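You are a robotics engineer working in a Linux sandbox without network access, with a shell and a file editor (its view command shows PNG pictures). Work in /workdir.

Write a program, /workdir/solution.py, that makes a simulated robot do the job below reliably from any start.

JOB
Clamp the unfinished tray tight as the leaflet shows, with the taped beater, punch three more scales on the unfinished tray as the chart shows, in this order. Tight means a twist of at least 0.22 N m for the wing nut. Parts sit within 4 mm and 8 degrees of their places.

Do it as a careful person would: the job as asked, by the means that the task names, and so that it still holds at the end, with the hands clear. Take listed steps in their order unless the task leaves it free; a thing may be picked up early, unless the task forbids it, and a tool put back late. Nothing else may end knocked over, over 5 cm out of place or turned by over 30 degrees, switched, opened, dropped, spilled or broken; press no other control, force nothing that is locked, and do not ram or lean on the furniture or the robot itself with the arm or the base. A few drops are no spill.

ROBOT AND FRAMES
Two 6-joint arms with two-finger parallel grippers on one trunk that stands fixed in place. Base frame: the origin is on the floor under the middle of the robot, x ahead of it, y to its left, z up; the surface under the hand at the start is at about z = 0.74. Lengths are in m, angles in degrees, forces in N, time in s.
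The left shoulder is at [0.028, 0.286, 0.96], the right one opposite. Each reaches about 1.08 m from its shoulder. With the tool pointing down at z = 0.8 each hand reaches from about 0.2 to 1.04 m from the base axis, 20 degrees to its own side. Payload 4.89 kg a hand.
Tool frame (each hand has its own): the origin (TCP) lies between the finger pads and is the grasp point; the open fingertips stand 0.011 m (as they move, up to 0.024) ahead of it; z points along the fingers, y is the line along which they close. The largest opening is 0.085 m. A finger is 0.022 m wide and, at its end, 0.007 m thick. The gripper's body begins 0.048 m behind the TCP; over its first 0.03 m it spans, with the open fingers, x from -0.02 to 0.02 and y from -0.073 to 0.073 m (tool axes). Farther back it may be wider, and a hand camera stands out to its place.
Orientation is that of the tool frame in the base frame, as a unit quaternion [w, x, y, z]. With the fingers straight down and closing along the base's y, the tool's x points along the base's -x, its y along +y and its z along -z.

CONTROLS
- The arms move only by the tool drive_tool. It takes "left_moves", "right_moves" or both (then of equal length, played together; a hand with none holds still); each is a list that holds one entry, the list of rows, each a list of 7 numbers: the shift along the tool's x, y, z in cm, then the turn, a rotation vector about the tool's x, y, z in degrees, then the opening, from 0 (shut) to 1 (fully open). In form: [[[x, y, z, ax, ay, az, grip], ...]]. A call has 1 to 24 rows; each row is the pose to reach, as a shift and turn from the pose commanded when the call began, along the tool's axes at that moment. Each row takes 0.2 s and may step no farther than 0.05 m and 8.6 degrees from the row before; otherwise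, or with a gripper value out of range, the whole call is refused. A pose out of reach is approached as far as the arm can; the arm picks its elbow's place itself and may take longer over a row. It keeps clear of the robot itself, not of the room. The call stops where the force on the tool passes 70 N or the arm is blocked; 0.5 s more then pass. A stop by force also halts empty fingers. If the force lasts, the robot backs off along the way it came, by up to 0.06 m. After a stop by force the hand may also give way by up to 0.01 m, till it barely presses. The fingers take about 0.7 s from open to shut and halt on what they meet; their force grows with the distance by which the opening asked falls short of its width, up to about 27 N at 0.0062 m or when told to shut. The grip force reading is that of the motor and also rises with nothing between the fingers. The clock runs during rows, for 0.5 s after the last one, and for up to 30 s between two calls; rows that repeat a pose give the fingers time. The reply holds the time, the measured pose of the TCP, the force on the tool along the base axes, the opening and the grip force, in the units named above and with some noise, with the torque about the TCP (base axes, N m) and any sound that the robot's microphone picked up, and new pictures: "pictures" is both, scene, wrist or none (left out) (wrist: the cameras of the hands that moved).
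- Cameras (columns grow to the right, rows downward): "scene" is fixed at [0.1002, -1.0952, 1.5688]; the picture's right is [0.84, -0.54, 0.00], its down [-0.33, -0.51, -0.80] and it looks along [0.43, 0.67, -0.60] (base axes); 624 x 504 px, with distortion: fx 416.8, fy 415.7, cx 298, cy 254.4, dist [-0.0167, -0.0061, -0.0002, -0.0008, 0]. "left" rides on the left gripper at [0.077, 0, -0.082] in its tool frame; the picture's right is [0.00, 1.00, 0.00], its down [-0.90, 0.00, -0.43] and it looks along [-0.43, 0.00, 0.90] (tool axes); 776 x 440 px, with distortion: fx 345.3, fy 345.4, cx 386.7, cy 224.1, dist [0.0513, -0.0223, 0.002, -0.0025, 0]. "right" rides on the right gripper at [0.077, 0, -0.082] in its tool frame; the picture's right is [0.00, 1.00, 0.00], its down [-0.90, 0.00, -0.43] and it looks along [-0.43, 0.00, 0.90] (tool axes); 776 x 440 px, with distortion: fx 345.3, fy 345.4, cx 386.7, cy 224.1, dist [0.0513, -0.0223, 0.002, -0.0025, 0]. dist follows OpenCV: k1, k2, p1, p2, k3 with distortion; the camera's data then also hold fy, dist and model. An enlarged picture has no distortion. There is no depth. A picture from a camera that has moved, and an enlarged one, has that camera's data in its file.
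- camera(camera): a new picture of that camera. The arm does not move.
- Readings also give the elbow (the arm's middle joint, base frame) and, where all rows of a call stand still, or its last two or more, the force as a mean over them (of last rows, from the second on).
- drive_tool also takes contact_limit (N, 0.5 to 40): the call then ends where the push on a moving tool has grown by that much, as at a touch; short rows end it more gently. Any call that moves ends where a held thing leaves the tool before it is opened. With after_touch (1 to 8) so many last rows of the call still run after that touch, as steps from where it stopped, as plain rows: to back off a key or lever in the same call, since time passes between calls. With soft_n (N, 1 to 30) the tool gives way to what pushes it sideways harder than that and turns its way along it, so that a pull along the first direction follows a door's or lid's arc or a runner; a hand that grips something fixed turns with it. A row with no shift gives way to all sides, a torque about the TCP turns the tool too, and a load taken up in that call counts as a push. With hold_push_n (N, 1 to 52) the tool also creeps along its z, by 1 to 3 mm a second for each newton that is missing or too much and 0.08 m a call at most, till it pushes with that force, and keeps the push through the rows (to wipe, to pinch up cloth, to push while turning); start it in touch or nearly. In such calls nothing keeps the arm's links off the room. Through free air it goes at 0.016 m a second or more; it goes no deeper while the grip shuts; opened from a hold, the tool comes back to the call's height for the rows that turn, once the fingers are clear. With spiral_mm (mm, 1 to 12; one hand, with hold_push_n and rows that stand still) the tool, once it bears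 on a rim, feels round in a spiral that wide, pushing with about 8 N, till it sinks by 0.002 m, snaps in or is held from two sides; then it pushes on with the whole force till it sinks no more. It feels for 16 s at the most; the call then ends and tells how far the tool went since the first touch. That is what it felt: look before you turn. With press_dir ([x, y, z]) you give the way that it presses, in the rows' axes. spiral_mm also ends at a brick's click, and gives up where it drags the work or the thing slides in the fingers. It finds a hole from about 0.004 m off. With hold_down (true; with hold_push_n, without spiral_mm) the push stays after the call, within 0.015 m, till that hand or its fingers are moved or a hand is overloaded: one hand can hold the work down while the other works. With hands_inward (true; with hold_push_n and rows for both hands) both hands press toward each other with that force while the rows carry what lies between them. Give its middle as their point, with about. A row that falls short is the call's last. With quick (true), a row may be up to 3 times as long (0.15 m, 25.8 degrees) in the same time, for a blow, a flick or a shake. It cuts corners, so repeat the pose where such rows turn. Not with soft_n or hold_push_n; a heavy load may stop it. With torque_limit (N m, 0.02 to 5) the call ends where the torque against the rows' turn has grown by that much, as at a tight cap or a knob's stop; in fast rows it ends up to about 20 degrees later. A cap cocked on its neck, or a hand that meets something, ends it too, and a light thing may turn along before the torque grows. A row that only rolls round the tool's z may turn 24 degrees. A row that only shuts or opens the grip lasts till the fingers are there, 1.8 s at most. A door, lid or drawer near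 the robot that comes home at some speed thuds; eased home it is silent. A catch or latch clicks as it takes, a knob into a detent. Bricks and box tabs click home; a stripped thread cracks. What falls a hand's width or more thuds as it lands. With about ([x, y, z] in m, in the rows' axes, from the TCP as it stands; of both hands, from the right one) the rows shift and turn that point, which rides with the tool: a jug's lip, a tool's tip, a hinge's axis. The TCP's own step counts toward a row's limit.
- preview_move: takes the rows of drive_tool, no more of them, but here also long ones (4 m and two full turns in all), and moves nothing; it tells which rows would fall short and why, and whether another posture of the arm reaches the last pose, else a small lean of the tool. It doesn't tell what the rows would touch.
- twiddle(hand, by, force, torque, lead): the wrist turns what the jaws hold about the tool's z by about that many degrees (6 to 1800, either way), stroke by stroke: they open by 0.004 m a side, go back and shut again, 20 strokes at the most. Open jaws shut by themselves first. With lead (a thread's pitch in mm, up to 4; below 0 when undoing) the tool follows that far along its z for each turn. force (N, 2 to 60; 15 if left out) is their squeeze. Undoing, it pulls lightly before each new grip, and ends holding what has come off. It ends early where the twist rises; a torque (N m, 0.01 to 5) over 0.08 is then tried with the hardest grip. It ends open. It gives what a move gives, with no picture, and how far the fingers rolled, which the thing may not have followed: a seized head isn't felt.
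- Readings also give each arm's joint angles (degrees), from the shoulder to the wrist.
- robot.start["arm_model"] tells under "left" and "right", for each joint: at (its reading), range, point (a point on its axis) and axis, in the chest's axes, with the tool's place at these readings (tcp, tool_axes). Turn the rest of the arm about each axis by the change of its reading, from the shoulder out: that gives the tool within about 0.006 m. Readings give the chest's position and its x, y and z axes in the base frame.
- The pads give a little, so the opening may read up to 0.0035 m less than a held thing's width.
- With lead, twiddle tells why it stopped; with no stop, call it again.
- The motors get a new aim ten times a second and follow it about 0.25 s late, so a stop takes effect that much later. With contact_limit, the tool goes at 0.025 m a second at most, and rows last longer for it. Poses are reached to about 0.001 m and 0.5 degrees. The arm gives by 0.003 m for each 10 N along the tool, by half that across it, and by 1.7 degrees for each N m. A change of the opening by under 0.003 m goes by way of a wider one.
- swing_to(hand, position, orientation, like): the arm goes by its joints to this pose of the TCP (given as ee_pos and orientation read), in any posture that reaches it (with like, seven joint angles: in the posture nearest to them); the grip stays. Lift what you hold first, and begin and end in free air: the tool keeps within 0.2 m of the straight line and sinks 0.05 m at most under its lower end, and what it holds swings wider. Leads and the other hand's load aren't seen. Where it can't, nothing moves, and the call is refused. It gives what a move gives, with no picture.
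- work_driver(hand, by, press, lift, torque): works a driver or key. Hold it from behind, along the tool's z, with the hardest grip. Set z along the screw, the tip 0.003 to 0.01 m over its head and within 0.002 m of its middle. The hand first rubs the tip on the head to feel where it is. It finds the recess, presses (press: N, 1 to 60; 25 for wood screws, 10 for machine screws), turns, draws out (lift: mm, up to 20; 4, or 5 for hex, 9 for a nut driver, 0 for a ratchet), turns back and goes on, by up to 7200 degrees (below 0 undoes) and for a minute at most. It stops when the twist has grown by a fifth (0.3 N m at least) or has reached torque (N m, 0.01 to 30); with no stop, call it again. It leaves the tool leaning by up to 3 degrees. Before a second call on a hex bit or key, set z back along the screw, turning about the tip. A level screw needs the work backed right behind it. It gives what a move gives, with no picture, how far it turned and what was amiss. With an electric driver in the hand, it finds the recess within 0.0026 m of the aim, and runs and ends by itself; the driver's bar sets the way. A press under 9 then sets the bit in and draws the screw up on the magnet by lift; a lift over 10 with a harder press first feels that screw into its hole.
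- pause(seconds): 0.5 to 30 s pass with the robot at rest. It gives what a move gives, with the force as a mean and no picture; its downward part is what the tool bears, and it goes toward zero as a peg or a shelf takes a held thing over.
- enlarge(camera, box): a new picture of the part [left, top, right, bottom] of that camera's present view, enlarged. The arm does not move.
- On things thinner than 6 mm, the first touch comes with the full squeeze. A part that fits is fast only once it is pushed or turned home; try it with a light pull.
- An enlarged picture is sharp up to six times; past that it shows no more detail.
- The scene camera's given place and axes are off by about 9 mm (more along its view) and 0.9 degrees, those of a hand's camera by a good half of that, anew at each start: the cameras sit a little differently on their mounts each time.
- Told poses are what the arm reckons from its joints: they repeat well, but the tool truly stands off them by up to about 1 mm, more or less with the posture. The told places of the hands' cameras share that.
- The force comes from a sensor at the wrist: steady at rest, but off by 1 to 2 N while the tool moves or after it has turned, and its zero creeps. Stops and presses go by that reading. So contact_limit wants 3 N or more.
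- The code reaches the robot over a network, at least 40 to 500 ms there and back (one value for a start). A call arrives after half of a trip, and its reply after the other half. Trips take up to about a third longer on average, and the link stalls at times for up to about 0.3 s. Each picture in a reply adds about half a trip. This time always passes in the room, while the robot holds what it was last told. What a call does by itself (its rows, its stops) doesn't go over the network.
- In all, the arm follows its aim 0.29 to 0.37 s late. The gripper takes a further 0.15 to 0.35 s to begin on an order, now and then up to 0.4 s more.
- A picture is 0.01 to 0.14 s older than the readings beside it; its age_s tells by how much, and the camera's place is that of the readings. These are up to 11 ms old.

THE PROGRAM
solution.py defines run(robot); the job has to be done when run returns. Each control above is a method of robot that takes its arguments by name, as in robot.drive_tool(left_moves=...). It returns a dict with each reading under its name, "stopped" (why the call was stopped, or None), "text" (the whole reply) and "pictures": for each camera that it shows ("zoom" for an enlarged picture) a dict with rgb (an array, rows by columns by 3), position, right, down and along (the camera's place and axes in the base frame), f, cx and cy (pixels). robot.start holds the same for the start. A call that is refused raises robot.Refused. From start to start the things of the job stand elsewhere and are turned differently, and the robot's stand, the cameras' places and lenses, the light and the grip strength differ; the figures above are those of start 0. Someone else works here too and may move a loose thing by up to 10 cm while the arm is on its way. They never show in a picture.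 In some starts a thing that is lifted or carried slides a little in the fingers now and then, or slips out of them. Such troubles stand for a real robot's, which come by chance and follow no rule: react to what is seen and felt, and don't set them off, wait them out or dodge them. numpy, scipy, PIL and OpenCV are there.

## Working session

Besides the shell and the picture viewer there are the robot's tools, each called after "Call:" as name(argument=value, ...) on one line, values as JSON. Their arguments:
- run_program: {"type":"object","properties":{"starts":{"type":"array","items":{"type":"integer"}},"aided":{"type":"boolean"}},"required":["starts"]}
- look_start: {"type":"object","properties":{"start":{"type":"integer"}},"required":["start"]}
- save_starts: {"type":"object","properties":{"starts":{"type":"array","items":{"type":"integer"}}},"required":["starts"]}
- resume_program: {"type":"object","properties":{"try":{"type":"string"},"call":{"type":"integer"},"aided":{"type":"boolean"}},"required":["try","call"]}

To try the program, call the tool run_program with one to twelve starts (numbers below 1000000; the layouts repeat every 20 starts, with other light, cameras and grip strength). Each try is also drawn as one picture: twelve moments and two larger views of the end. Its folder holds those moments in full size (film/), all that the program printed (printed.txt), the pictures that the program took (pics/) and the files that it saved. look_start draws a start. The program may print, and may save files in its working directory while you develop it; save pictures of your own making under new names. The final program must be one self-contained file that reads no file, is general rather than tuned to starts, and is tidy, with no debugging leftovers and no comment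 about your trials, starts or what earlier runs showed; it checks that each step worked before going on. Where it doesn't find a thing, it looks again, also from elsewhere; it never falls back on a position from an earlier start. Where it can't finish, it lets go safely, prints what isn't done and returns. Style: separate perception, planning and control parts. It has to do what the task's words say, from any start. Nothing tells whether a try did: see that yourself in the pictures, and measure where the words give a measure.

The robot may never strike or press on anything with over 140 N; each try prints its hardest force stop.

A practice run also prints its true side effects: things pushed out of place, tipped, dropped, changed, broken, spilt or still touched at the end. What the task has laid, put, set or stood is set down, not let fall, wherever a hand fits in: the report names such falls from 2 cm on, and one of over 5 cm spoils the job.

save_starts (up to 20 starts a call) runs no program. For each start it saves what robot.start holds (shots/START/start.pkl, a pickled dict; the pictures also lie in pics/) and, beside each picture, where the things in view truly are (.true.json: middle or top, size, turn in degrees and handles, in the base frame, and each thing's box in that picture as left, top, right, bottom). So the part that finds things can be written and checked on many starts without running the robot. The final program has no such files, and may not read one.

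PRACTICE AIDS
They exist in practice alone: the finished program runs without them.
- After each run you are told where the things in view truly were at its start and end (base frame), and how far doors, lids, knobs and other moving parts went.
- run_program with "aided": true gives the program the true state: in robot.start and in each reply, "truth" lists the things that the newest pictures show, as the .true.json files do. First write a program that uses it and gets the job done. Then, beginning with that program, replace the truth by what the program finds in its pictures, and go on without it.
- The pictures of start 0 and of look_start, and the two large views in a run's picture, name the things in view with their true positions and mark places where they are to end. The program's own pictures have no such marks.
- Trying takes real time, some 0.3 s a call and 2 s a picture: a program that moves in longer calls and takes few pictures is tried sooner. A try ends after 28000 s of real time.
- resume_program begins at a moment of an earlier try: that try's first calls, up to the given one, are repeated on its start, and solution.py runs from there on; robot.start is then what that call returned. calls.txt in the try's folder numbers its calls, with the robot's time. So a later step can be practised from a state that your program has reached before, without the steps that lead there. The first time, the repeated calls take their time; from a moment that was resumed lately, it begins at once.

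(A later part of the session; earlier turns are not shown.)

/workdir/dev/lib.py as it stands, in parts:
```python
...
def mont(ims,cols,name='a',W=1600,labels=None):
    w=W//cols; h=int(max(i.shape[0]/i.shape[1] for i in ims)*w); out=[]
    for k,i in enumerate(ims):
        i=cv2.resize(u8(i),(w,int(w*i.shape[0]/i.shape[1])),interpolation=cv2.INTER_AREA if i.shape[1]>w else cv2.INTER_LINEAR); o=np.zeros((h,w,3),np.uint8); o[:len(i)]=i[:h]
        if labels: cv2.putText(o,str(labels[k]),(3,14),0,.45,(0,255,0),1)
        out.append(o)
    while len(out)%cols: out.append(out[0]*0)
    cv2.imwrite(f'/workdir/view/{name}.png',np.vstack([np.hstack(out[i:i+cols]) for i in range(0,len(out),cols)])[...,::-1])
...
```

```bash
cd /workdir; cat dev/lib.py; cat dev/collect1.py
```

```text
import glob,pickle,time,sys,os
import numpy as np
np.set_printoptions(precision=4,suppress=True,linewidth=170)
for _f in sorted(glob.glob('/workdir/src/*.py')): exec(compile(open(_f).read(),_f,'exec'))
S37=[20,21,22,23,26,29,30,31,32,33,35,38]
def raw37(s): return pickle.load(open(f'/workdir/runs/037_start{s}/o.pkl','rb'))
def load37(s):
    d=raw37(s); m=pickle.load(open(f'/workdir/runs/037_start{s}/mount.pkl','rb'))
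    return {n:View(p,p['tool'][:3,3],p['width'],m['left' if n in('l0','l1') else 'right']) for n,p in d.items() if n!='truth'},d
def u8(a,lo=0,hi=255):
    a=np.clip((np.asarray(a,float)-lo)/(hi-lo)*255,0,255).astype(np.uint8); return np.ascontiguousarray(np.dstack([a]*3) if a.ndim==2 else a)
def mont(ims,cols,name='a',W=1600,labels=None):
    w=W//cols; h=int(max(i.shape[0]/i.shape[1] for i in ims)*w); out=[]
    for k,i in enumerate(ims):
        i=cv2.resize(u8(i),(w,int(w*i.shape[0]/i.shape[1])),interpolation=cv2.INTER_AREA if i.shape[1]>w else cv2.INTER_LINEAR); o=np.zeros((h,w,3),np.uint8); o[:len(i)]=i[:h]
        if labels: cv2.putText(o,str(labels[k]),(3,14),0,.45,(0,255,0),1)
        out.append(o)
    while len(out)%cols: out.append(out[0]*0)
    cv2.imwrite(f'/workdir/view/{name}.png',np.vstack([np.hstack(out[i:i+cols]) for i in range(0,len(out),cols)])[...,::-1])
def dots(im,px,c=(0,255,0),r=1):
    for p in np.reshape(px,(-1,2)):
        if abs(p).max()<5000: cv2.circle(im,(int(p[0]*16),int(p[1]*16)),int(r*16),c,-1,cv2.LINE_AA,4)
    return im
def load37(s):
    d=raw37(s); m=pickle.load(open(f'/workdir/runs/037_start{s}/mount.pkl','rb'))
    V={n:View(p,p['tool'][:3,3],p['width'],m['left' if n in('l0','l1') else 'right']) for n,p in d.items() if n!='truth'}
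    w=wood_tint([V[f'r{i}'] for i in range(8)]); wl=wood_tint([V['l0'],V['l1']])
    for n,v in V.items(): v.wood=wl if n in('l0','l1') else w
    return V,d
def tpose(t): return shift(t['centre'][:2],t['foot_top_z'][0])@turn(Z,t['yaw'])
def draw(v,shape,pose,im=None,c=(0,255,0),r=1,crop=None):
    im=u8(v.rgb*(.6+.4*v.clear[...,None])) if im is None else im; P=[]
    for cue,p,n in shape.outline(pose,v): P.append(v.project(moved(pose,p))); dots(im,P[-1],c,r)
    if crop and P:
        P=np.vstack(P); m=(P.min(0)+P.max(0))/2; h=int(np.ptp(P,axis=0).max()*crop); im=cv2.getRectSubPix(im,(h,h),tuple(map(float,m)))
    return im
import pickle
CAMERA = np.array([0.077, 0, -0.082]); SIGHT=np.array([-.431,0,.902])
def look_pose(target,dist,yaw=0,pitch=0):
    T=hand_pose([0,0,0],yaw,pitch-25.5); T[:3,3]=np.array(target)-T[:3,:3]@(CAMERA+SIGHT*dist); return T
class H:
    def __init__(s,robot,side,st): s.r=robot; s.side=side; s.st=st; s.arm=Arm(side,robot.start); s.grip=1.
    @property
    def pose(s):
        L=s.st['last']; q=L[s.side+'_orientation']; T=shift(L[s.side+'_ee_pos']); T[:3,:3]=Rotation.from_quat([*q[1:],q[0]]).as_matrix(); return T
    def ok(s,T):
        p=s.arm.posture(T); return p is not None and s.arm.slack(p[0])>3
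    def go(s,*way):
        a=s.arm.to_course(s.pose); ps=[]
        for T in way:
            b=s.arm.to_course(T); n=int(np.ceil(max(np.linalg.norm((b-a)[:3])/.042,np.linalg.norm((b-a)[3:])/7.2,1)))
            w=np.ones(n) if n<2 else np.r_[.5,np.ones(n-1),.5]
            ps+=[s.arm.from_course(a+(b-a)*k) for k in np.cumsum(w)/w.sum()]; a=b
        ps.append(ps[-1])
        for i in range(0,len(ps),24):
            I=inverse(s.pose); rows=[[float(x) for x in(*(I@T)[:3,3]*100,*turn_of(I@T),s.grip)] for T in ps[i:i+24]]
            s.st['last']=L=s.r.drive_tool(**{s.side+'_moves':[rows]})
            if L['stopped']: print('STOP',L['stopped'][:100]); break
        p=s.arm.posture(s.pose)
        e=np.abs(p[0]-np.delete(L[s.side+'_joint angles'],2)).max() if p else -1
        if e>1.5 or e<0 or apart(s.pose,way[-1])[0]>.002: print('odd',L['time_s'],e,apart(s.pose,way[-1]),L[s.side+'_joint angles'])
    def snap(s,name,P=None,r=None):
        if P is None: L=s.r.camera(camera=s.side); pic=L['pictures'][s.side]
        else:
            c=moved(inverse(s.pose),P)-CAMERA; z=c@SIGHT; u=386.7+345.3*c[1]/z; v=224.1+345.3*(c@[-.902,0,-.431])/z
            hh=min(220,345*r/z); w=hh*776/440; u=min(max(u,w),776-w); v=min(max(v,hh),440-hh)
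            L=s.r.enlarge(camera=s.side,box=[int(u-w),int(v-hh),int(u+w),int(v+hh)]); pic=L['pictures']['zoom']
        if s.side+'_ee_pos' in L: s.st['last']=L
        pic['tool']=s.pose; pic['truth']=L.get('truth'); pic['width']=s.st['last'][s.side+'_width']; s.st['out'][name]=pic
        for t in L['truth']: s.st['truth'][(t['name'],tuple(np.round(t['centre'],2)))]=t
        s.st['keys']=list(L)
def run(robot):
    st=dict(last=robot.start,out={},truth={}); R=H(robot,'right',st); L=H(robot,'left',st)
    views=[([.42,-.66,1.13],0,-20),([.62,-.68,1.14],0,-12),([.58,-.62,1.14],-90,-8),([.58,-.52,1.14],90,-15),([.56,-.2,1.14],90,0),([.42,-.12,1.14],0,-25),([.56,-.1,1.14],0,-5),([.56,-.1,1.14],-80,-8)]
    R.go(hand_pose(*views[0])); R.snap('r0')
    for i,v in enumerate([([.5,.1,1.13],0,-15),([.55,.08,1.13],-85,-5)]): L.go(hand_pose(*v)); L.snap(f'l{i}')
    L.go(hand_pose([.36,.56,1.12]))
    for i,v in enumerate(views[1:]): R.go(hand_pose(*v)); R.snap(f'r{i+1}')
    print(st['keys'])
    print(robot.enlarge(camera='right',box=[300,100,400,200])['pictures']['zoom']['rgb'].shape)
    T=list(st['truth'].values()); st['out']['truth']=T
    P=[t for t in T if 'punch' in t['name']][0]['centre']; B=np.array([P[0]-.184,P[1]-.16,.77])
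    R.go(look_pose(B+[.03,0,0],.36,0,10)); R.snap('board',B,.14)
    for k in(1,-1):
        S=B+[0,.179*k,.09]
        for j,y in enumerate((0,90 if k>0 else -70)):
            T0=hand_pose(S+Z*.06,y,-8)
            if R.ok(T0): R.go(T0); R.snap(f'stud{k}{j}',S-Z*.015,.035)
    def up(): p=R.pose; p[2,3]=max(p[2,3],.95); return p
    for i,t in enumerate(sorted(T,key=lambda t:t['centre'][1])):
        n=t['name'].split()[-1]; c=np.array(t['centre'])
        if n=='tray':
            for j,(d,p) in enumerate(((.36,30),(.36,10))):
                T0=look_pose(c,d,0,p)
                if R.ok(T0): R.go(up(),T0); R.snap(f'tray{j}',c,.19)
        if n in('nut','strap','pad','beater','punch'):
            y=wrap(t['yaw']+(90 if n=='nut' else 0),180) if n not in('pad','punch') else 0
            h={'nut':.89,'strap':.89,'pad':.89,'beater':.9,'punch':.9}[n]
            if n in('nut','strap') and min(level_gap(c,B+[0,.195*k,0]) for k in(1,-1))>.115: h=.82
            for lean in(0,-10,-20,10,20):
                T0=hand_pose([c[0],c[1]-(.066 if n=='pad' else 0),h],y,lean); T1=T0.copy(); T1[2,3]=.95
                if R.ok(T0) and R.ok(T1):
                    R.grip=.68; R.go(up(),T1,T0); R.snap(f'{n}{i}',c,{'nut':.045,'strap':.055,'pad':.11,'beater':.2,'punch':.06}[n]); break
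            else: print('unreachable',t)
    R.go(up()); pickle.dump(st['out'],open('o.pkl','wb'))
```

```bash
cd /workdir; cat dev/ctl0.py; cat dev/par0.py; cat dev/wd.py; ls runs | awk -F_ '{print $1}' | uniq -c | tail -12; ls runs/036_start28; ls runs/014_start8
```

```text
import numpy as np, cv2, pickle
from scipy.spatial.transform import Rotation as Rot
np.set_printoptions(precision=4,suppress=True,linewidth=150)
def rot(axis,deg): return Rot.from_rotvec(np.asarray(axis,float)*np.radians(deg)).as_matrix()
X,Y,Z=np.eye(3)
def hd(a): return np.array([np.cos(np.radians(a)),np.sin(np.radians(a)),0])
def wrap(a,p=360): return (a+p/2)%p-p/2
DOWN=np.diag([-1.,1,-1])
def att(yaw,lean=0,toward=None):
    t=yaw if toward is None else toward
    return rot(hd(t-90),lean)@rot(Z,yaw)@DOWN
def q2R(q): return Rot.from_quat([q[1],q[2],q[3],q[0]]).as_matrix()
def R2q(R):
    q=Rot.from_matrix(R).as_quat(); return [float(q[3]),float(q[0]),float(q[1]),float(q[2])]
CAM=np.array([0.077,0,-0.082])
BASE={'left':np.array([.06,.42,.96]),'right':np.array([.06,-.42,.96])}
def split(h,p,R):
    ax=np.cross(-Z,R[:,2]); s=np.linalg.norm(ax); sw=ax/max(s,1e-9)*np.arctan2(s,-R[2,2])
    T=Rot.from_rotvec(sw).as_matrix().T@R@DOWN
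    W=p-0.242*R[:,2]-BASE[h]; psi=np.degrees(np.arctan2(W[1],W[0])+(1 if h=='left' else -1)*np.arcsin(min(1,.134/np.hypot(*W[:2]))))
    return np.r_[p,np.degrees(sw[:2]),psi+wrap(np.degrees(np.arctan2(T[1,0],T[0,0]))-psi)]
def join(s): return s[:3],Rot.from_rotvec([s[3],s[4],0],degrees=True).as_matrix()@rot(Z,s[5])@DOWN
class Rig:
    def __init__(s,robot): s.r=robot; s.last=robot.start; s.out={}
    def save(s): pickle.dump(s.out,open('o.pkl','wb'))
    def truth(s,*names,cam='scene'):
        for t in s.r.camera(camera=cam)['truth']:
            if any(n in t['name'] for n in names): print('  T',t['name'],t['centre'],t['yaw'],t['tilt'],t['foot_top_z'])
    def scene(s,name,P,k=5):
        c=s.r.start['pictures'].get('scene') or s.r.camera(camera='scene')['pictures']['scene']
        d=np.array(P)-c['position']; z=d@c['along']; u,v=c['cx']+c['f']*(d@c['right'])/z, c['cy']+c['f']*(d@c['down'])/z
        w,h=312/k,252/k
        s.out[name]=s.r.enlarge(camera='scene',box=[int(u-w),int(v-h),int(u+w),int(v+h)])['pictures']['zoom']
class Arm:
    def __init__(s,rig,h,grip=None): s.g=rig; s.h=h; s.grip=min(1,rig.last[h+'_width']/.085) if grip is None else grip
    p=property(lambda s:np.array(s.g.last[s.h+'_ee_pos'])); R=property(lambda s:q2R(s.g.last[s.h+'_orientation']))
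    F=property(lambda s:np.array(s.g.last[s.h+'_ft_force'])); T=property(lambda s:np.array(s.g.last[s.h+'_ft_torque'])); w=property(lambda s:s.g.last[s.h+'_width'])
    def say(s,tag):
        L=s.g.last; ex=[l for l in L['text'].split('\n') if not l.startswith(('time_s','left_','right_','chest','left joints','right joints','hardest press','stops so far'))]
        print(tag,L['time_s'],s.p,split(s.h,s.p,s.R)[3:].round(1),'F',s.F,'T',s.T,'w',s.w,L[s.h+'_grip_force'],*[e[:90] for e in ex])
    def rows(s,poses):
        p0,R0=s.p,s.R
        return [[float(x) for x in (*(R0.T@(p-p0)*100),*Rot.from_matrix(R0.T@R).as_rotvec(degrees=True),s.grip)] for p,R in poses]
    def raw(s,rows,**kw):
        s.g.last=s.g.r.drive_tool(**{s.h+'_moves':[[[float(x) for x in r] for r in rows]]},**kw); return s.g.last['stopped']
    def play(s,poses,**kw):
        for i in range(0,len(poses),22):
            if s.raw(s.rows(poses[i:i+22]),**kw):
                if not kw: print('STOP',s.g.last['time_s'],s.p,s.g.last['stopped'][:70])
                return s.g.last['stopped']
    def move(s,p=None,R=None,step=0.04,astep=7,hold=0,**kw):
        a=split(s.h,s.p,s.R); b=split(s.h,s.p if p is None else np.array(p,float),s.R if R is None else R)
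        n=max(1,int(np.ceil(max(np.linalg.norm((b-a)[:3])/step,np.linalg.norm((b-a)[3:])/astep))))
        w=np.ones(n) if n<2 or kw else np.r_[.33,.67,np.ones(n-2),.67,.33]
        t=np.cumsum(w)/w.sum()
        st=s.play([join(a+(b-a)*k) for k in list(t)+[1]*hold],**kw)
        if not st and not kw and np.linalg.norm(s.p-b[:3])>0.008: s.say('SHORT')
        return st
    def jaw(s,w): s.grip=min(1,w/.085); s.raw([[0]*6+[s.grip]])
    def pause(s,t=0.5): s.g.last=s.g.r.pause(seconds=t)
    def look(s,target,dist,yaw=0,pitch=0):
        R=att(yaw,pitch-25.5); s.move(np.array(target)-R@[-0.431,0,0.902]*dist-R@CAM,R,hold=1)
    def shot(s,name,P,k):
        c=s.R.T@(np.array(P)-s.p)-CAM; z=c@[-.431,0,.902]; u=386.7+345.3*c[1]/z; v=224.1+345.3*(c@[-.902,0,-.431])/z
        w,hh=388/k,220/k; u=min(max(u,w),776-w); v=min(max(v,hh),440-hh)
        r=s.g.r.enlarge(camera=s.h,box=[int(u-w),int(v-hh),int(u+w),int(v+hh)]); pic=r['pictures']['zoom']; pic['ee']=(s.p,s.R); s.g.out[name]=pic
        return r
def get(g,name,near=None,cam='scene'):
    c=[t for t in g.r.camera(camera=cam)['truth'] if name in t['name']]
    if near is not None: c.sort(key=lambda t:np.linalg.norm(np.array(t['centre'][:2])-near[:2]))
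    return np.r_[c[0]['centre'][:2],0],c[0]['yaw']
KEYS=[(0.6315,0.296),(0.5276,0.188),(0.5264,0.1935),(0.5814,0.2682),(0.6128,0.2019),(0.5415,0.1457),(0.5213,0.2061),(0.5373,0.157),(0.5951,0.167),(0.5261,0.1937),(0.5066,0.2405),(0.616,0.2714)]
ZS=[1.0382,1.0362,1.1359,1.0864,1.0636,1.115,1.0522,1.0594,1.1118,1.0873,1.1226,1.1115]
def index(robot): return int(np.argmin(np.linalg.norm(np.c_[KEYS,ZS]-robot.start['left_ee_pos'],axis=1)))
def prep(robot):
    g=Rig(robot); L=Arm(g,'left'); A=Arm(g,'right')
    B=np.array([.4553,-.13,0]); L.move([.35,.55,1.1],DOWN); A.grip=.88
    for k in range(4):
        A.grip=.88
        for h in(.87,.81):
            pad,_=get(g,'pad'); A.move(pad+[0,-.066,h],DOWN)
        pad,_=get(g,'pad'); A.move(pad+[0,-.066,.8]); A.move(pad+[0,-.066,.76],DOWN,hold=1); A.jaw(0)
        if not A.move(pad+[0,-.066,.85],DOWN): break
    A.move(B+[0,-.066,.85],DOWN); A.move(B+[0,-.066,.794],DOWN,step=.01)
    A.jaw(.07); A.move(B+[0,-.066,.95])
    az=160; R=att(az+90+180,51,az+180); A.grip=.42
    for k in range(3):
        A.grip=.42
        for h in(.1,0,0):
            tr,yaw=get(g,'tray'); gp=tr+hd(az)*.150+Z*.775; A.move(gp-R[:,2]*.06+Z*h,R)
        A.move(gp,R,step=.01,hold=1); A.jaw(0)
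        if not A.move(gp+Z*.2,R,step=.02): break
    R=rot(Z,-20)@R; az-=20
    A.move(B+hd(az)*.152+Z*.975,R,step=.03); A.move(B+hd(az)*.152+Z*.84,R,step=.02,hold=1); c,_=get(g,'tray',cam='right')
    A.move(np.r_[(A.p+B-c)[:2],.8195],R,step=.005); A.jaw(.03); A.move(A.p-R[:,2]*.06);A.move(A.p+Z*.15); A.move([.5,-.1,1.05],DOWN)
    return g,L,A,B
def take_beater(g,A,off):
    for k in range(4):
        A.grip=.9
        for h in(1,.82,.81):
            c,y=get(g,'beater'); gp=c+hd(y)*off; A.move(gp+Z*h,att(y))
        A.move(gp+Z*.765,step=.02,hold=1); A.jaw(0)
        if not A.move(gp+Z*1.0,step=.02): break
    A.move([.55,-.5,1.0],att(0),step=.03,astep=5)
def take_punch(g,L):
    P=np.array([.640,.03,.808])
    L.grip=.4; p,R=at(-45,P,.05); L.move(p+Z*.1,R); L.move(p,R); L.move(*at(-45,P),step=.01,hold=1); L.jaw(0)
    L.play([at(h,P+Z*.004) for h in np.linspace(-45,-90,10)]+[at(-90,P+Z*.001)]); L.jaw(.03)
    L.play([at(h,P) for h in np.linspace(-90,-45,8)]); L.jaw(0)
    L.move(L.p+Z*.05,step=.01); L.move(L.p+Z*.1)
def place(g,L,T):
    T=np.r_[T,.795]; L.move(*at(-90,T+Z*.16)); L.move(*at(-90,T+Z*.09),hold=1); L.move(L.p-Z*.044,step=.002,contact_limit=3); L.move(L.p-Z*.001)
    return T
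def see(g,L,T,n): L.move(L.p+Z*.02,hold=1); L.shot(n,T,3); g.save()

def tr(g,name,cam):
    return [(t['centre'],t['yaw'],t['tilt']) for t in g.r.camera(camera=cam)['truth'] if name in t['name']]
def regrip(g,A,off):
    p=np.array([.6,-.58,1]); A.move(p,att(0)); p[2]=.85; A.move(p); A.move(np.r_[p[:2],.765],step=.015); A.jaw(.08); c,y=get(g,'beater',cam='right'); A.move(c+hd(y)*off+Z*.766,att(y),hold=1); A.jaw(0); A.move(A.p+Z*.28,step=.035)
def blow(g,A,p,path,yaw=0):
    ps=[(p+Z*h,att(yaw,a)) for h,a in path]
    A.move(*ps[0],hold=1); t=g.last['time_s']; st=A.raw(A.rows(ps[1:]),quick=True); dt=g.last['time_s']-t-.9-.2*(len(ps)-1)
    ex=[l for l in g.last['text'].split('\n') if l.startswith(('heard','stops so'))]
    A.move(p+Z*.1,att(yaw)); return f"dt{dt:.1f} {(st or '')[60:140]} {ex} {tr(g,'beater','right')}"
# wd.py pattern... : width of the new arc near the picture centre (ortho-rectified on z=.795)
import sys,cv2,numpy as np,pickle,glob
from scipy.ndimage import map_coordinates as mc
from scipy.optimize import minimize
def prof(p,c,hdg,rs,angs,z=.795):
    a=np.radians(hdg+angs); P=np.stack([c[0]+np.outer(np.cos(a),rs),c[1]+np.outer(np.sin(a),rs),np.full((len(a),len(rs)),z)],-1)-p['position']
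    zc=P@p['along']; return mc(p['g'],[p['cy']+p['f']*(P@p['down'])/zc,p['cx']+p['f']*(P@p['right'])/zc],order=1)
for pat in sys.argv[1:]:
  for f in sorted(glob.glob(f'runs/{pat}/o.pkl'),key=lambda s:int(s.split('start')[1].split('/')[0])):
    for n,p in pickle.load(open(f,'rb')).items():
        if not isinstance(p,dict) or 'rgb' not in p: continue
        p['g']=p['rgb'].astype(float).mean(2); o=np.array(p['position']); al=np.array(p['along'])+(388-p['cx'])/p['f']*np.array(p['right'])+(221-p['cy'])/p['f']*np.array(p['down']); c0=(o+al*(.795-o[2])/al[2])[:2]
        hdg=p.get('hdg',-90); A=np.linspace(-75,75,31)
        def sc(c,r=.0064):
            q=prof(p,c,hdg,r+np.array([-.0009,0,.0009]),A); return np.mean(np.clip(q[:,1]-np.maximum(q[:,0],q[:,2]),-5,25))
        G=[(sc(c0+[x,y],r),x,y,r) for x in np.arange(-.008,.008,.0004) for y in np.arange(-.016,.016,.0004) for r in(.006,.0065,.007)]
        s,x,y,r=max(G)
        def f2(v):
            q=prof(p,c0+v[:2]/1e3,hdg,v[2]/1e3+np.array([-.0009,-.0002,0,.0002,.0009]),A); return -np.mean(q[:,1:4].mean(1)-(q[:,0]+q[:,4])/2)
        v=minimize(f2,np.array([x,y,r])*1e3,method='Nelder-Mead',options=dict(initial_simplex=np.array([x,y,r])*1e3+np.vstack([np.zeros(3),.15*np.eye(3)]))).x/1e3
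        d=np.linspace(-.001,.001,41); q=prof(p,c0+v[:2],hdg,v[2]+d,np.r_[-75:-50:2,50:75:2]); bg=(q[:,:4].mean(1)+q[:,-4:].mean(1))/2
        e=q-bg[:,None]; w=np.median(e.sum(1)/e.max(1))*.05*.0064/v[2]
        print(f[5:8],f.split('start')[1].split('/')[0],n,'| score %.0f r %.1f width %.2f peak %.0f bg %.0f'%(s,v[2]*1e3,w,np.median(q.max(1)),np.median(bg)))
      1 025
      1 026
      1 027
      1 028
      1 029
     12 031
      6 032
     12 033
      6 034
      1 035
      1 036
     12 037
calls.txt
film
film.png
o.pkl
pics
printed.txt
solution.pyls: cannot access 'runs/036_start28': No such file or directory
```

View /workdir/start0/pics/000_scene.png

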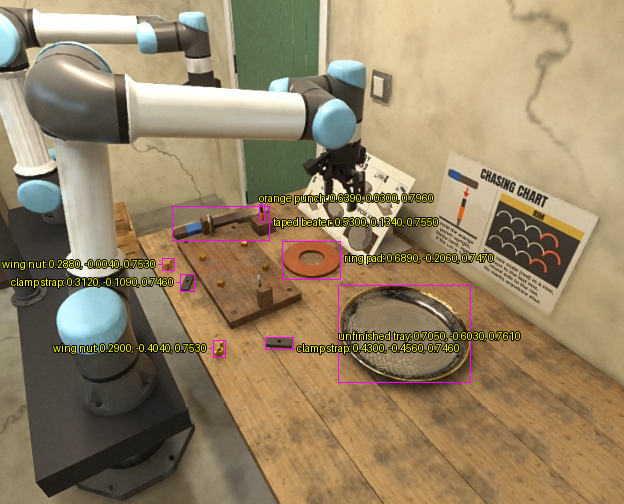

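```bash
cd /workdir; ls runs | head -30; ls runs/001*/pics runs/002*/pics; ls view; sed -n '/^def run/,$p' runs/036*/solution.py; cat runs/036*/printed.txt | cut -c1-220 | head -70
```

```text
002_start4
003_start8
004_start0
004_start1
004_start2
004_start3
004_start5
004_start8
005_start8
006_start11
006_start2
006_start5
006_start8
007_start8
008_start8
009_start8
010_start8
011_start8
012_start8
013_start8
014_start8
015_start8
016_start8
017_start8
018_start8
019_start8
020_start8
021_start8
022_start8
023_start8
runs/002_start4/pics:
000_left.json
000_left.png
000_right.json
000_right.png
000_scene.json
000_scene.png
001_zoom.json
001_zoom.png
002_zoom.json
002_zoom.png
003_zoom.json
003_zoom.png
a.png
b.png
c.png
o.png
scenes0.png
scenes1.png
scenes2.png
scenes3.png
def run(robot):
    g=Rig(robot); L=Arm(g,'left'); A=Arm(g,'right'); L.move([.35,.55,1.1],DOWN)
    take_beater(g,A,-.02); take_punch(g,L); d=.1
    for k,(ov,pitch,N) in enumerate([(.085,0,1),(.1,0,1),(.09,22,1),(.085,0,3),(.09,22,2),(.07,0,4)]):
        T=place(g,L,[.4-.015*(k%3),-.18+.012*(k//3)])
        for n in range(N):
            q=T+[0,.002,.121]
            A.move(q+[0,0,.14],DOWN); A.move(q+[.1,0,.1]); A.move(q+[.1,0,0],step=.025); A.move(q+[.1,0,.04]); A.move(q+[-d,0,.1],hold=1)
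            (c,y,t),=tr(g,'beater','right'); (q,_,tp),=tr(g,'punch','left')
            if L.w<.005 or A.w<.04: return
            p=A.p+np.r_[q[:2],q[2]+.048+.015]-(c+hd(y)*(-.02+d))
            ps=[(p+Z*(h-ov),att(0,(h-ov)/.148*pitch,0)) for h in(.295,.148,0,.147)]
            A.move(*ps[0],step=.03,hold=1); t0=g.last['time_s']; st=A.raw(A.rows(ps[1:]),quick=True); dt=g.last['time_s']-t0
            if st: print(st[:120])
            A.move(p+Z*.1,DOWN)
            print((ov,pitch),round(dt,1),t,tp,p,tr(g,'beater','right'),tr(g,'punch','left'),L.F)
        see(g,L,T,f'{ov} {pitch} {N}')
(0.085, 0) 1.6 0 4 [ 0.3013 -0.1785  0.9164] [([0.316, -0.179, 1.019], 0.0, 30)] [([0.401, -0.178, 0.843], -90.0, 4)] [ 0.  -0.4  4.1]
stopped in row 3 (right hand): the force on the tool passed its limit at 70 N (the readings are from after the stop); th
(0.1, 0) 1.5 1 4 [ 0.2829 -0.1775  0.9187] [([0.3, -0.176, 1.026], 0.0, 25)] [([0.386, -0.177, 0.843], -90.0, 5)] [-0.5  0.3  0.4]
(0.09, 22) 1.6 5 5 [ 0.2694 -0.179   0.9056] [([0.29, -0.179, 1.012], 0.0, 14)] [([0.37, -0.178, 0.843], -90.0, 5)] [0.2 0.1 3.7]
(0.085, 0) 1.6 6 5 [ 0.2998 -0.1663  0.9037] [([0.315, -0.166, 1.016], 0.0, 34)] [([0.4, -0.166, 0.843], -90.0, 5)] [-0.2 -0.3  3. ]
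(0.085, 0) 1.6 3 5 [ 0.2982 -0.1663  0.9113] [([0.316, -0.166, 1.019], 0.0, 28)] [([0.4, -0.165, 0.843], -90.0, 5)] [-0.4  0.4  4.1]
(0.085, 0) 1.5 1 5 [ 0.2956 -0.1651  0.9158] [([0.316, -0.165, 1.018], 0.0, 23)] [([0.4, -0.165, 0.843], -90.0, 6)] [ 0.2 -0.1  3.5]
(0.09, 22) 2.6 6 6 [ 0.2769 -0.1672  0.9197] [([0.3, -0.167, 1.015], 0.0, 15)] [([0.386, -0.166, 0.843], -90.0, 6)] [-0.2  0.1  4.1]
(0.09, 22) 1.5 1 6 [ 0.2794 -0.1666  0.9203] [([0.302, -0.166, 1.02], 0.0, 26)] [([0.386, -0.166, 0.842], -90.0, 6)] [-0.6  0.5  3.7]
(0.07, 0) 1.6 4 6 [ 0.2641 -0.1678  0.9255] [([0.29, -0.168, 1.015], 0.0, 17)] [([0.371, -0.166, 0.843], -90.0, 6)] [-0.4 -0.1  3.5]
(0.07, 0) 1.6 3 6 [ 0.2642 -0.1674  0.9259] [([0.291, -0.167, 1.016], 0.0, 16)] [([0.37, -0.167, 0.842], -90.0, 6)] [-0.7  0.4  4.2]
(0.07, 0) 1.6 4 6 [ 0.2623 -0.1677  0.925 ] [([0.289, -0.167, 1.015], 0.0, 17)] [([0.37, -0.166, 0.842], -90.0, 7)] [-0.1  0.2  4. ]
(0.07, 0) 1.6 5 7 [ 0.2618 -0.1675  0.9264] [([0.29, -0.167, 1.009], 0.0, 11)] [([0.37, -0.166, 0.842], -90.0, 7)] [-0.5  0.5  4.7]ls: cannot access 'runs/001*/pics': No such file or directory
```

```bash
cd /workdir; ls runs/003_start8/pics runs/004_start0/pics runs/006_start2/pics | grep png; python -c "
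import cv2,numpy as np
a=[cv2.imread(f'runs/002_start4/pics/00{i}_zoom.png') for i in (1,2,3)]
print([x.shape for x in a])
cv2.imwrite('view/a.png',np.hstack([cv2.resize(x,(624,504)) for x in a[:2]]))"
```

```text
000_left.png
000_right.png
000_scene.png
002_right.png
003_zoom.png
004_zoom.png
005_zoom.png
006_zoom.png
007_zoom.png
008_zoom.png
009_zoom.png
010_zoom.png
011_zoom.png
014_right.png
015_zoom.png
017_right.png
018_zoom.png
000_left.png
000_right.png
000_scene.png
002_right.png
003_zoom.png
005_right.png
006_zoom.png
000_left.png
000_right.png
000_scene.png
005_right.png
008_right.png
012_right.png
015_right.png
020_right.png
023_right.png
027_right.png
028_zoom.png
030_zoom.png
033_zoom.png
038_left.png
042_left.png
046_left.png
049_left.png
053_left.png
056_left.png
060_left.png
061_zoom.png
063_zoom.png
066_zoom.png
070_right.png
071_zoom.png
[(503, 624, 3), (503, 624, 3), (503, 624, 3)]
```

View /workdir/view/a.png

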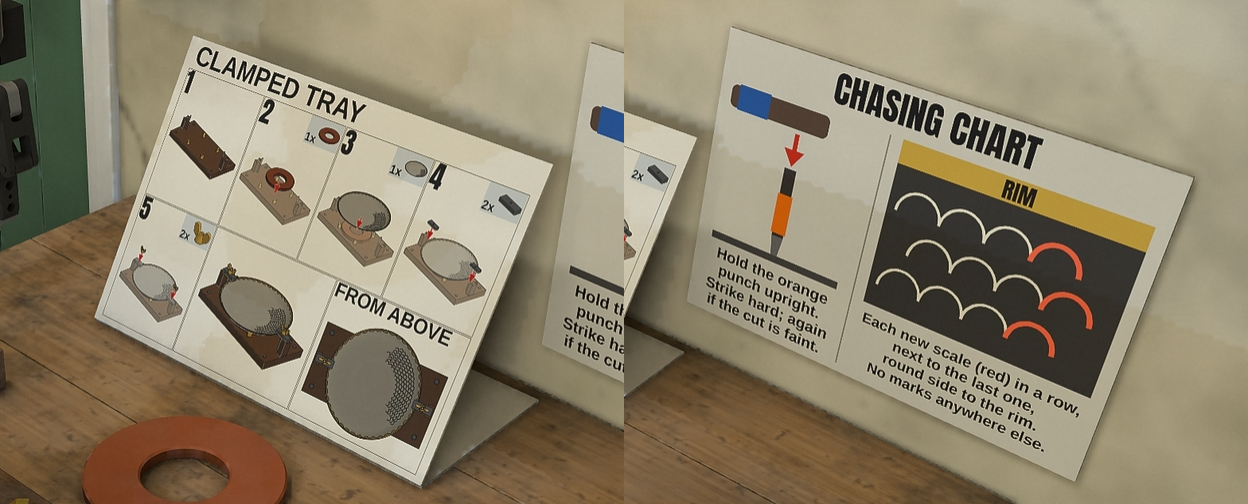

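```bash
cd /workdir/dev; cat > t7.py <<'E'
from lib import *
s=pickle.load(open('/workdir/shots/0/start.pkl','rb'))
print(s['arm_model']['right']['range'],s['arm_model']['right']['point'][0], s['arm_model']['left']['range'])
ims=[];lab=[]
for r in('015','017','036'):
    d=pickle.load(open(glob.glob(f'/workdir/runs/{r}_start*/o.pkl')[0],'rb'))
    for n,p in d.items():
        if isinstance(p,dict) and 'rgb' in p: ims.append(p['rgb']);lab.append(r+' '+n)
print(lab)
mont(ims[:20],4,labels=lab)
E
python t7.py
```

```text
[[-170.0, 170.0], [-95.0, 112.0], [0.0, 0.0], [2.0, 164.0], [-66.0, 273.0], [-170.0, 170.0], [-175.0, 175.0]] [0.06, -0.42, 0.0] [[-170.0, 170.0], [-95.0, 112.0], [0.0, 0.0], [2.0, 164.0], [-66.0, 273.0], [-170.0, 170.0], [-175.0, 175.0]]
['015 pre', '015 held', '015 own', '015 own1', '015 s30', '015 s75', '015 s120', '015 whole', '015 end', '015 end2', '017 block', '017 hover', '017 hover4', '017 sc', '036 0.085 0 1', '036 0.1 0 1', '036 0.09 22 1', '036 0.085 0 3', '036 0.09 22 2', '036 0.07 0 4']
```

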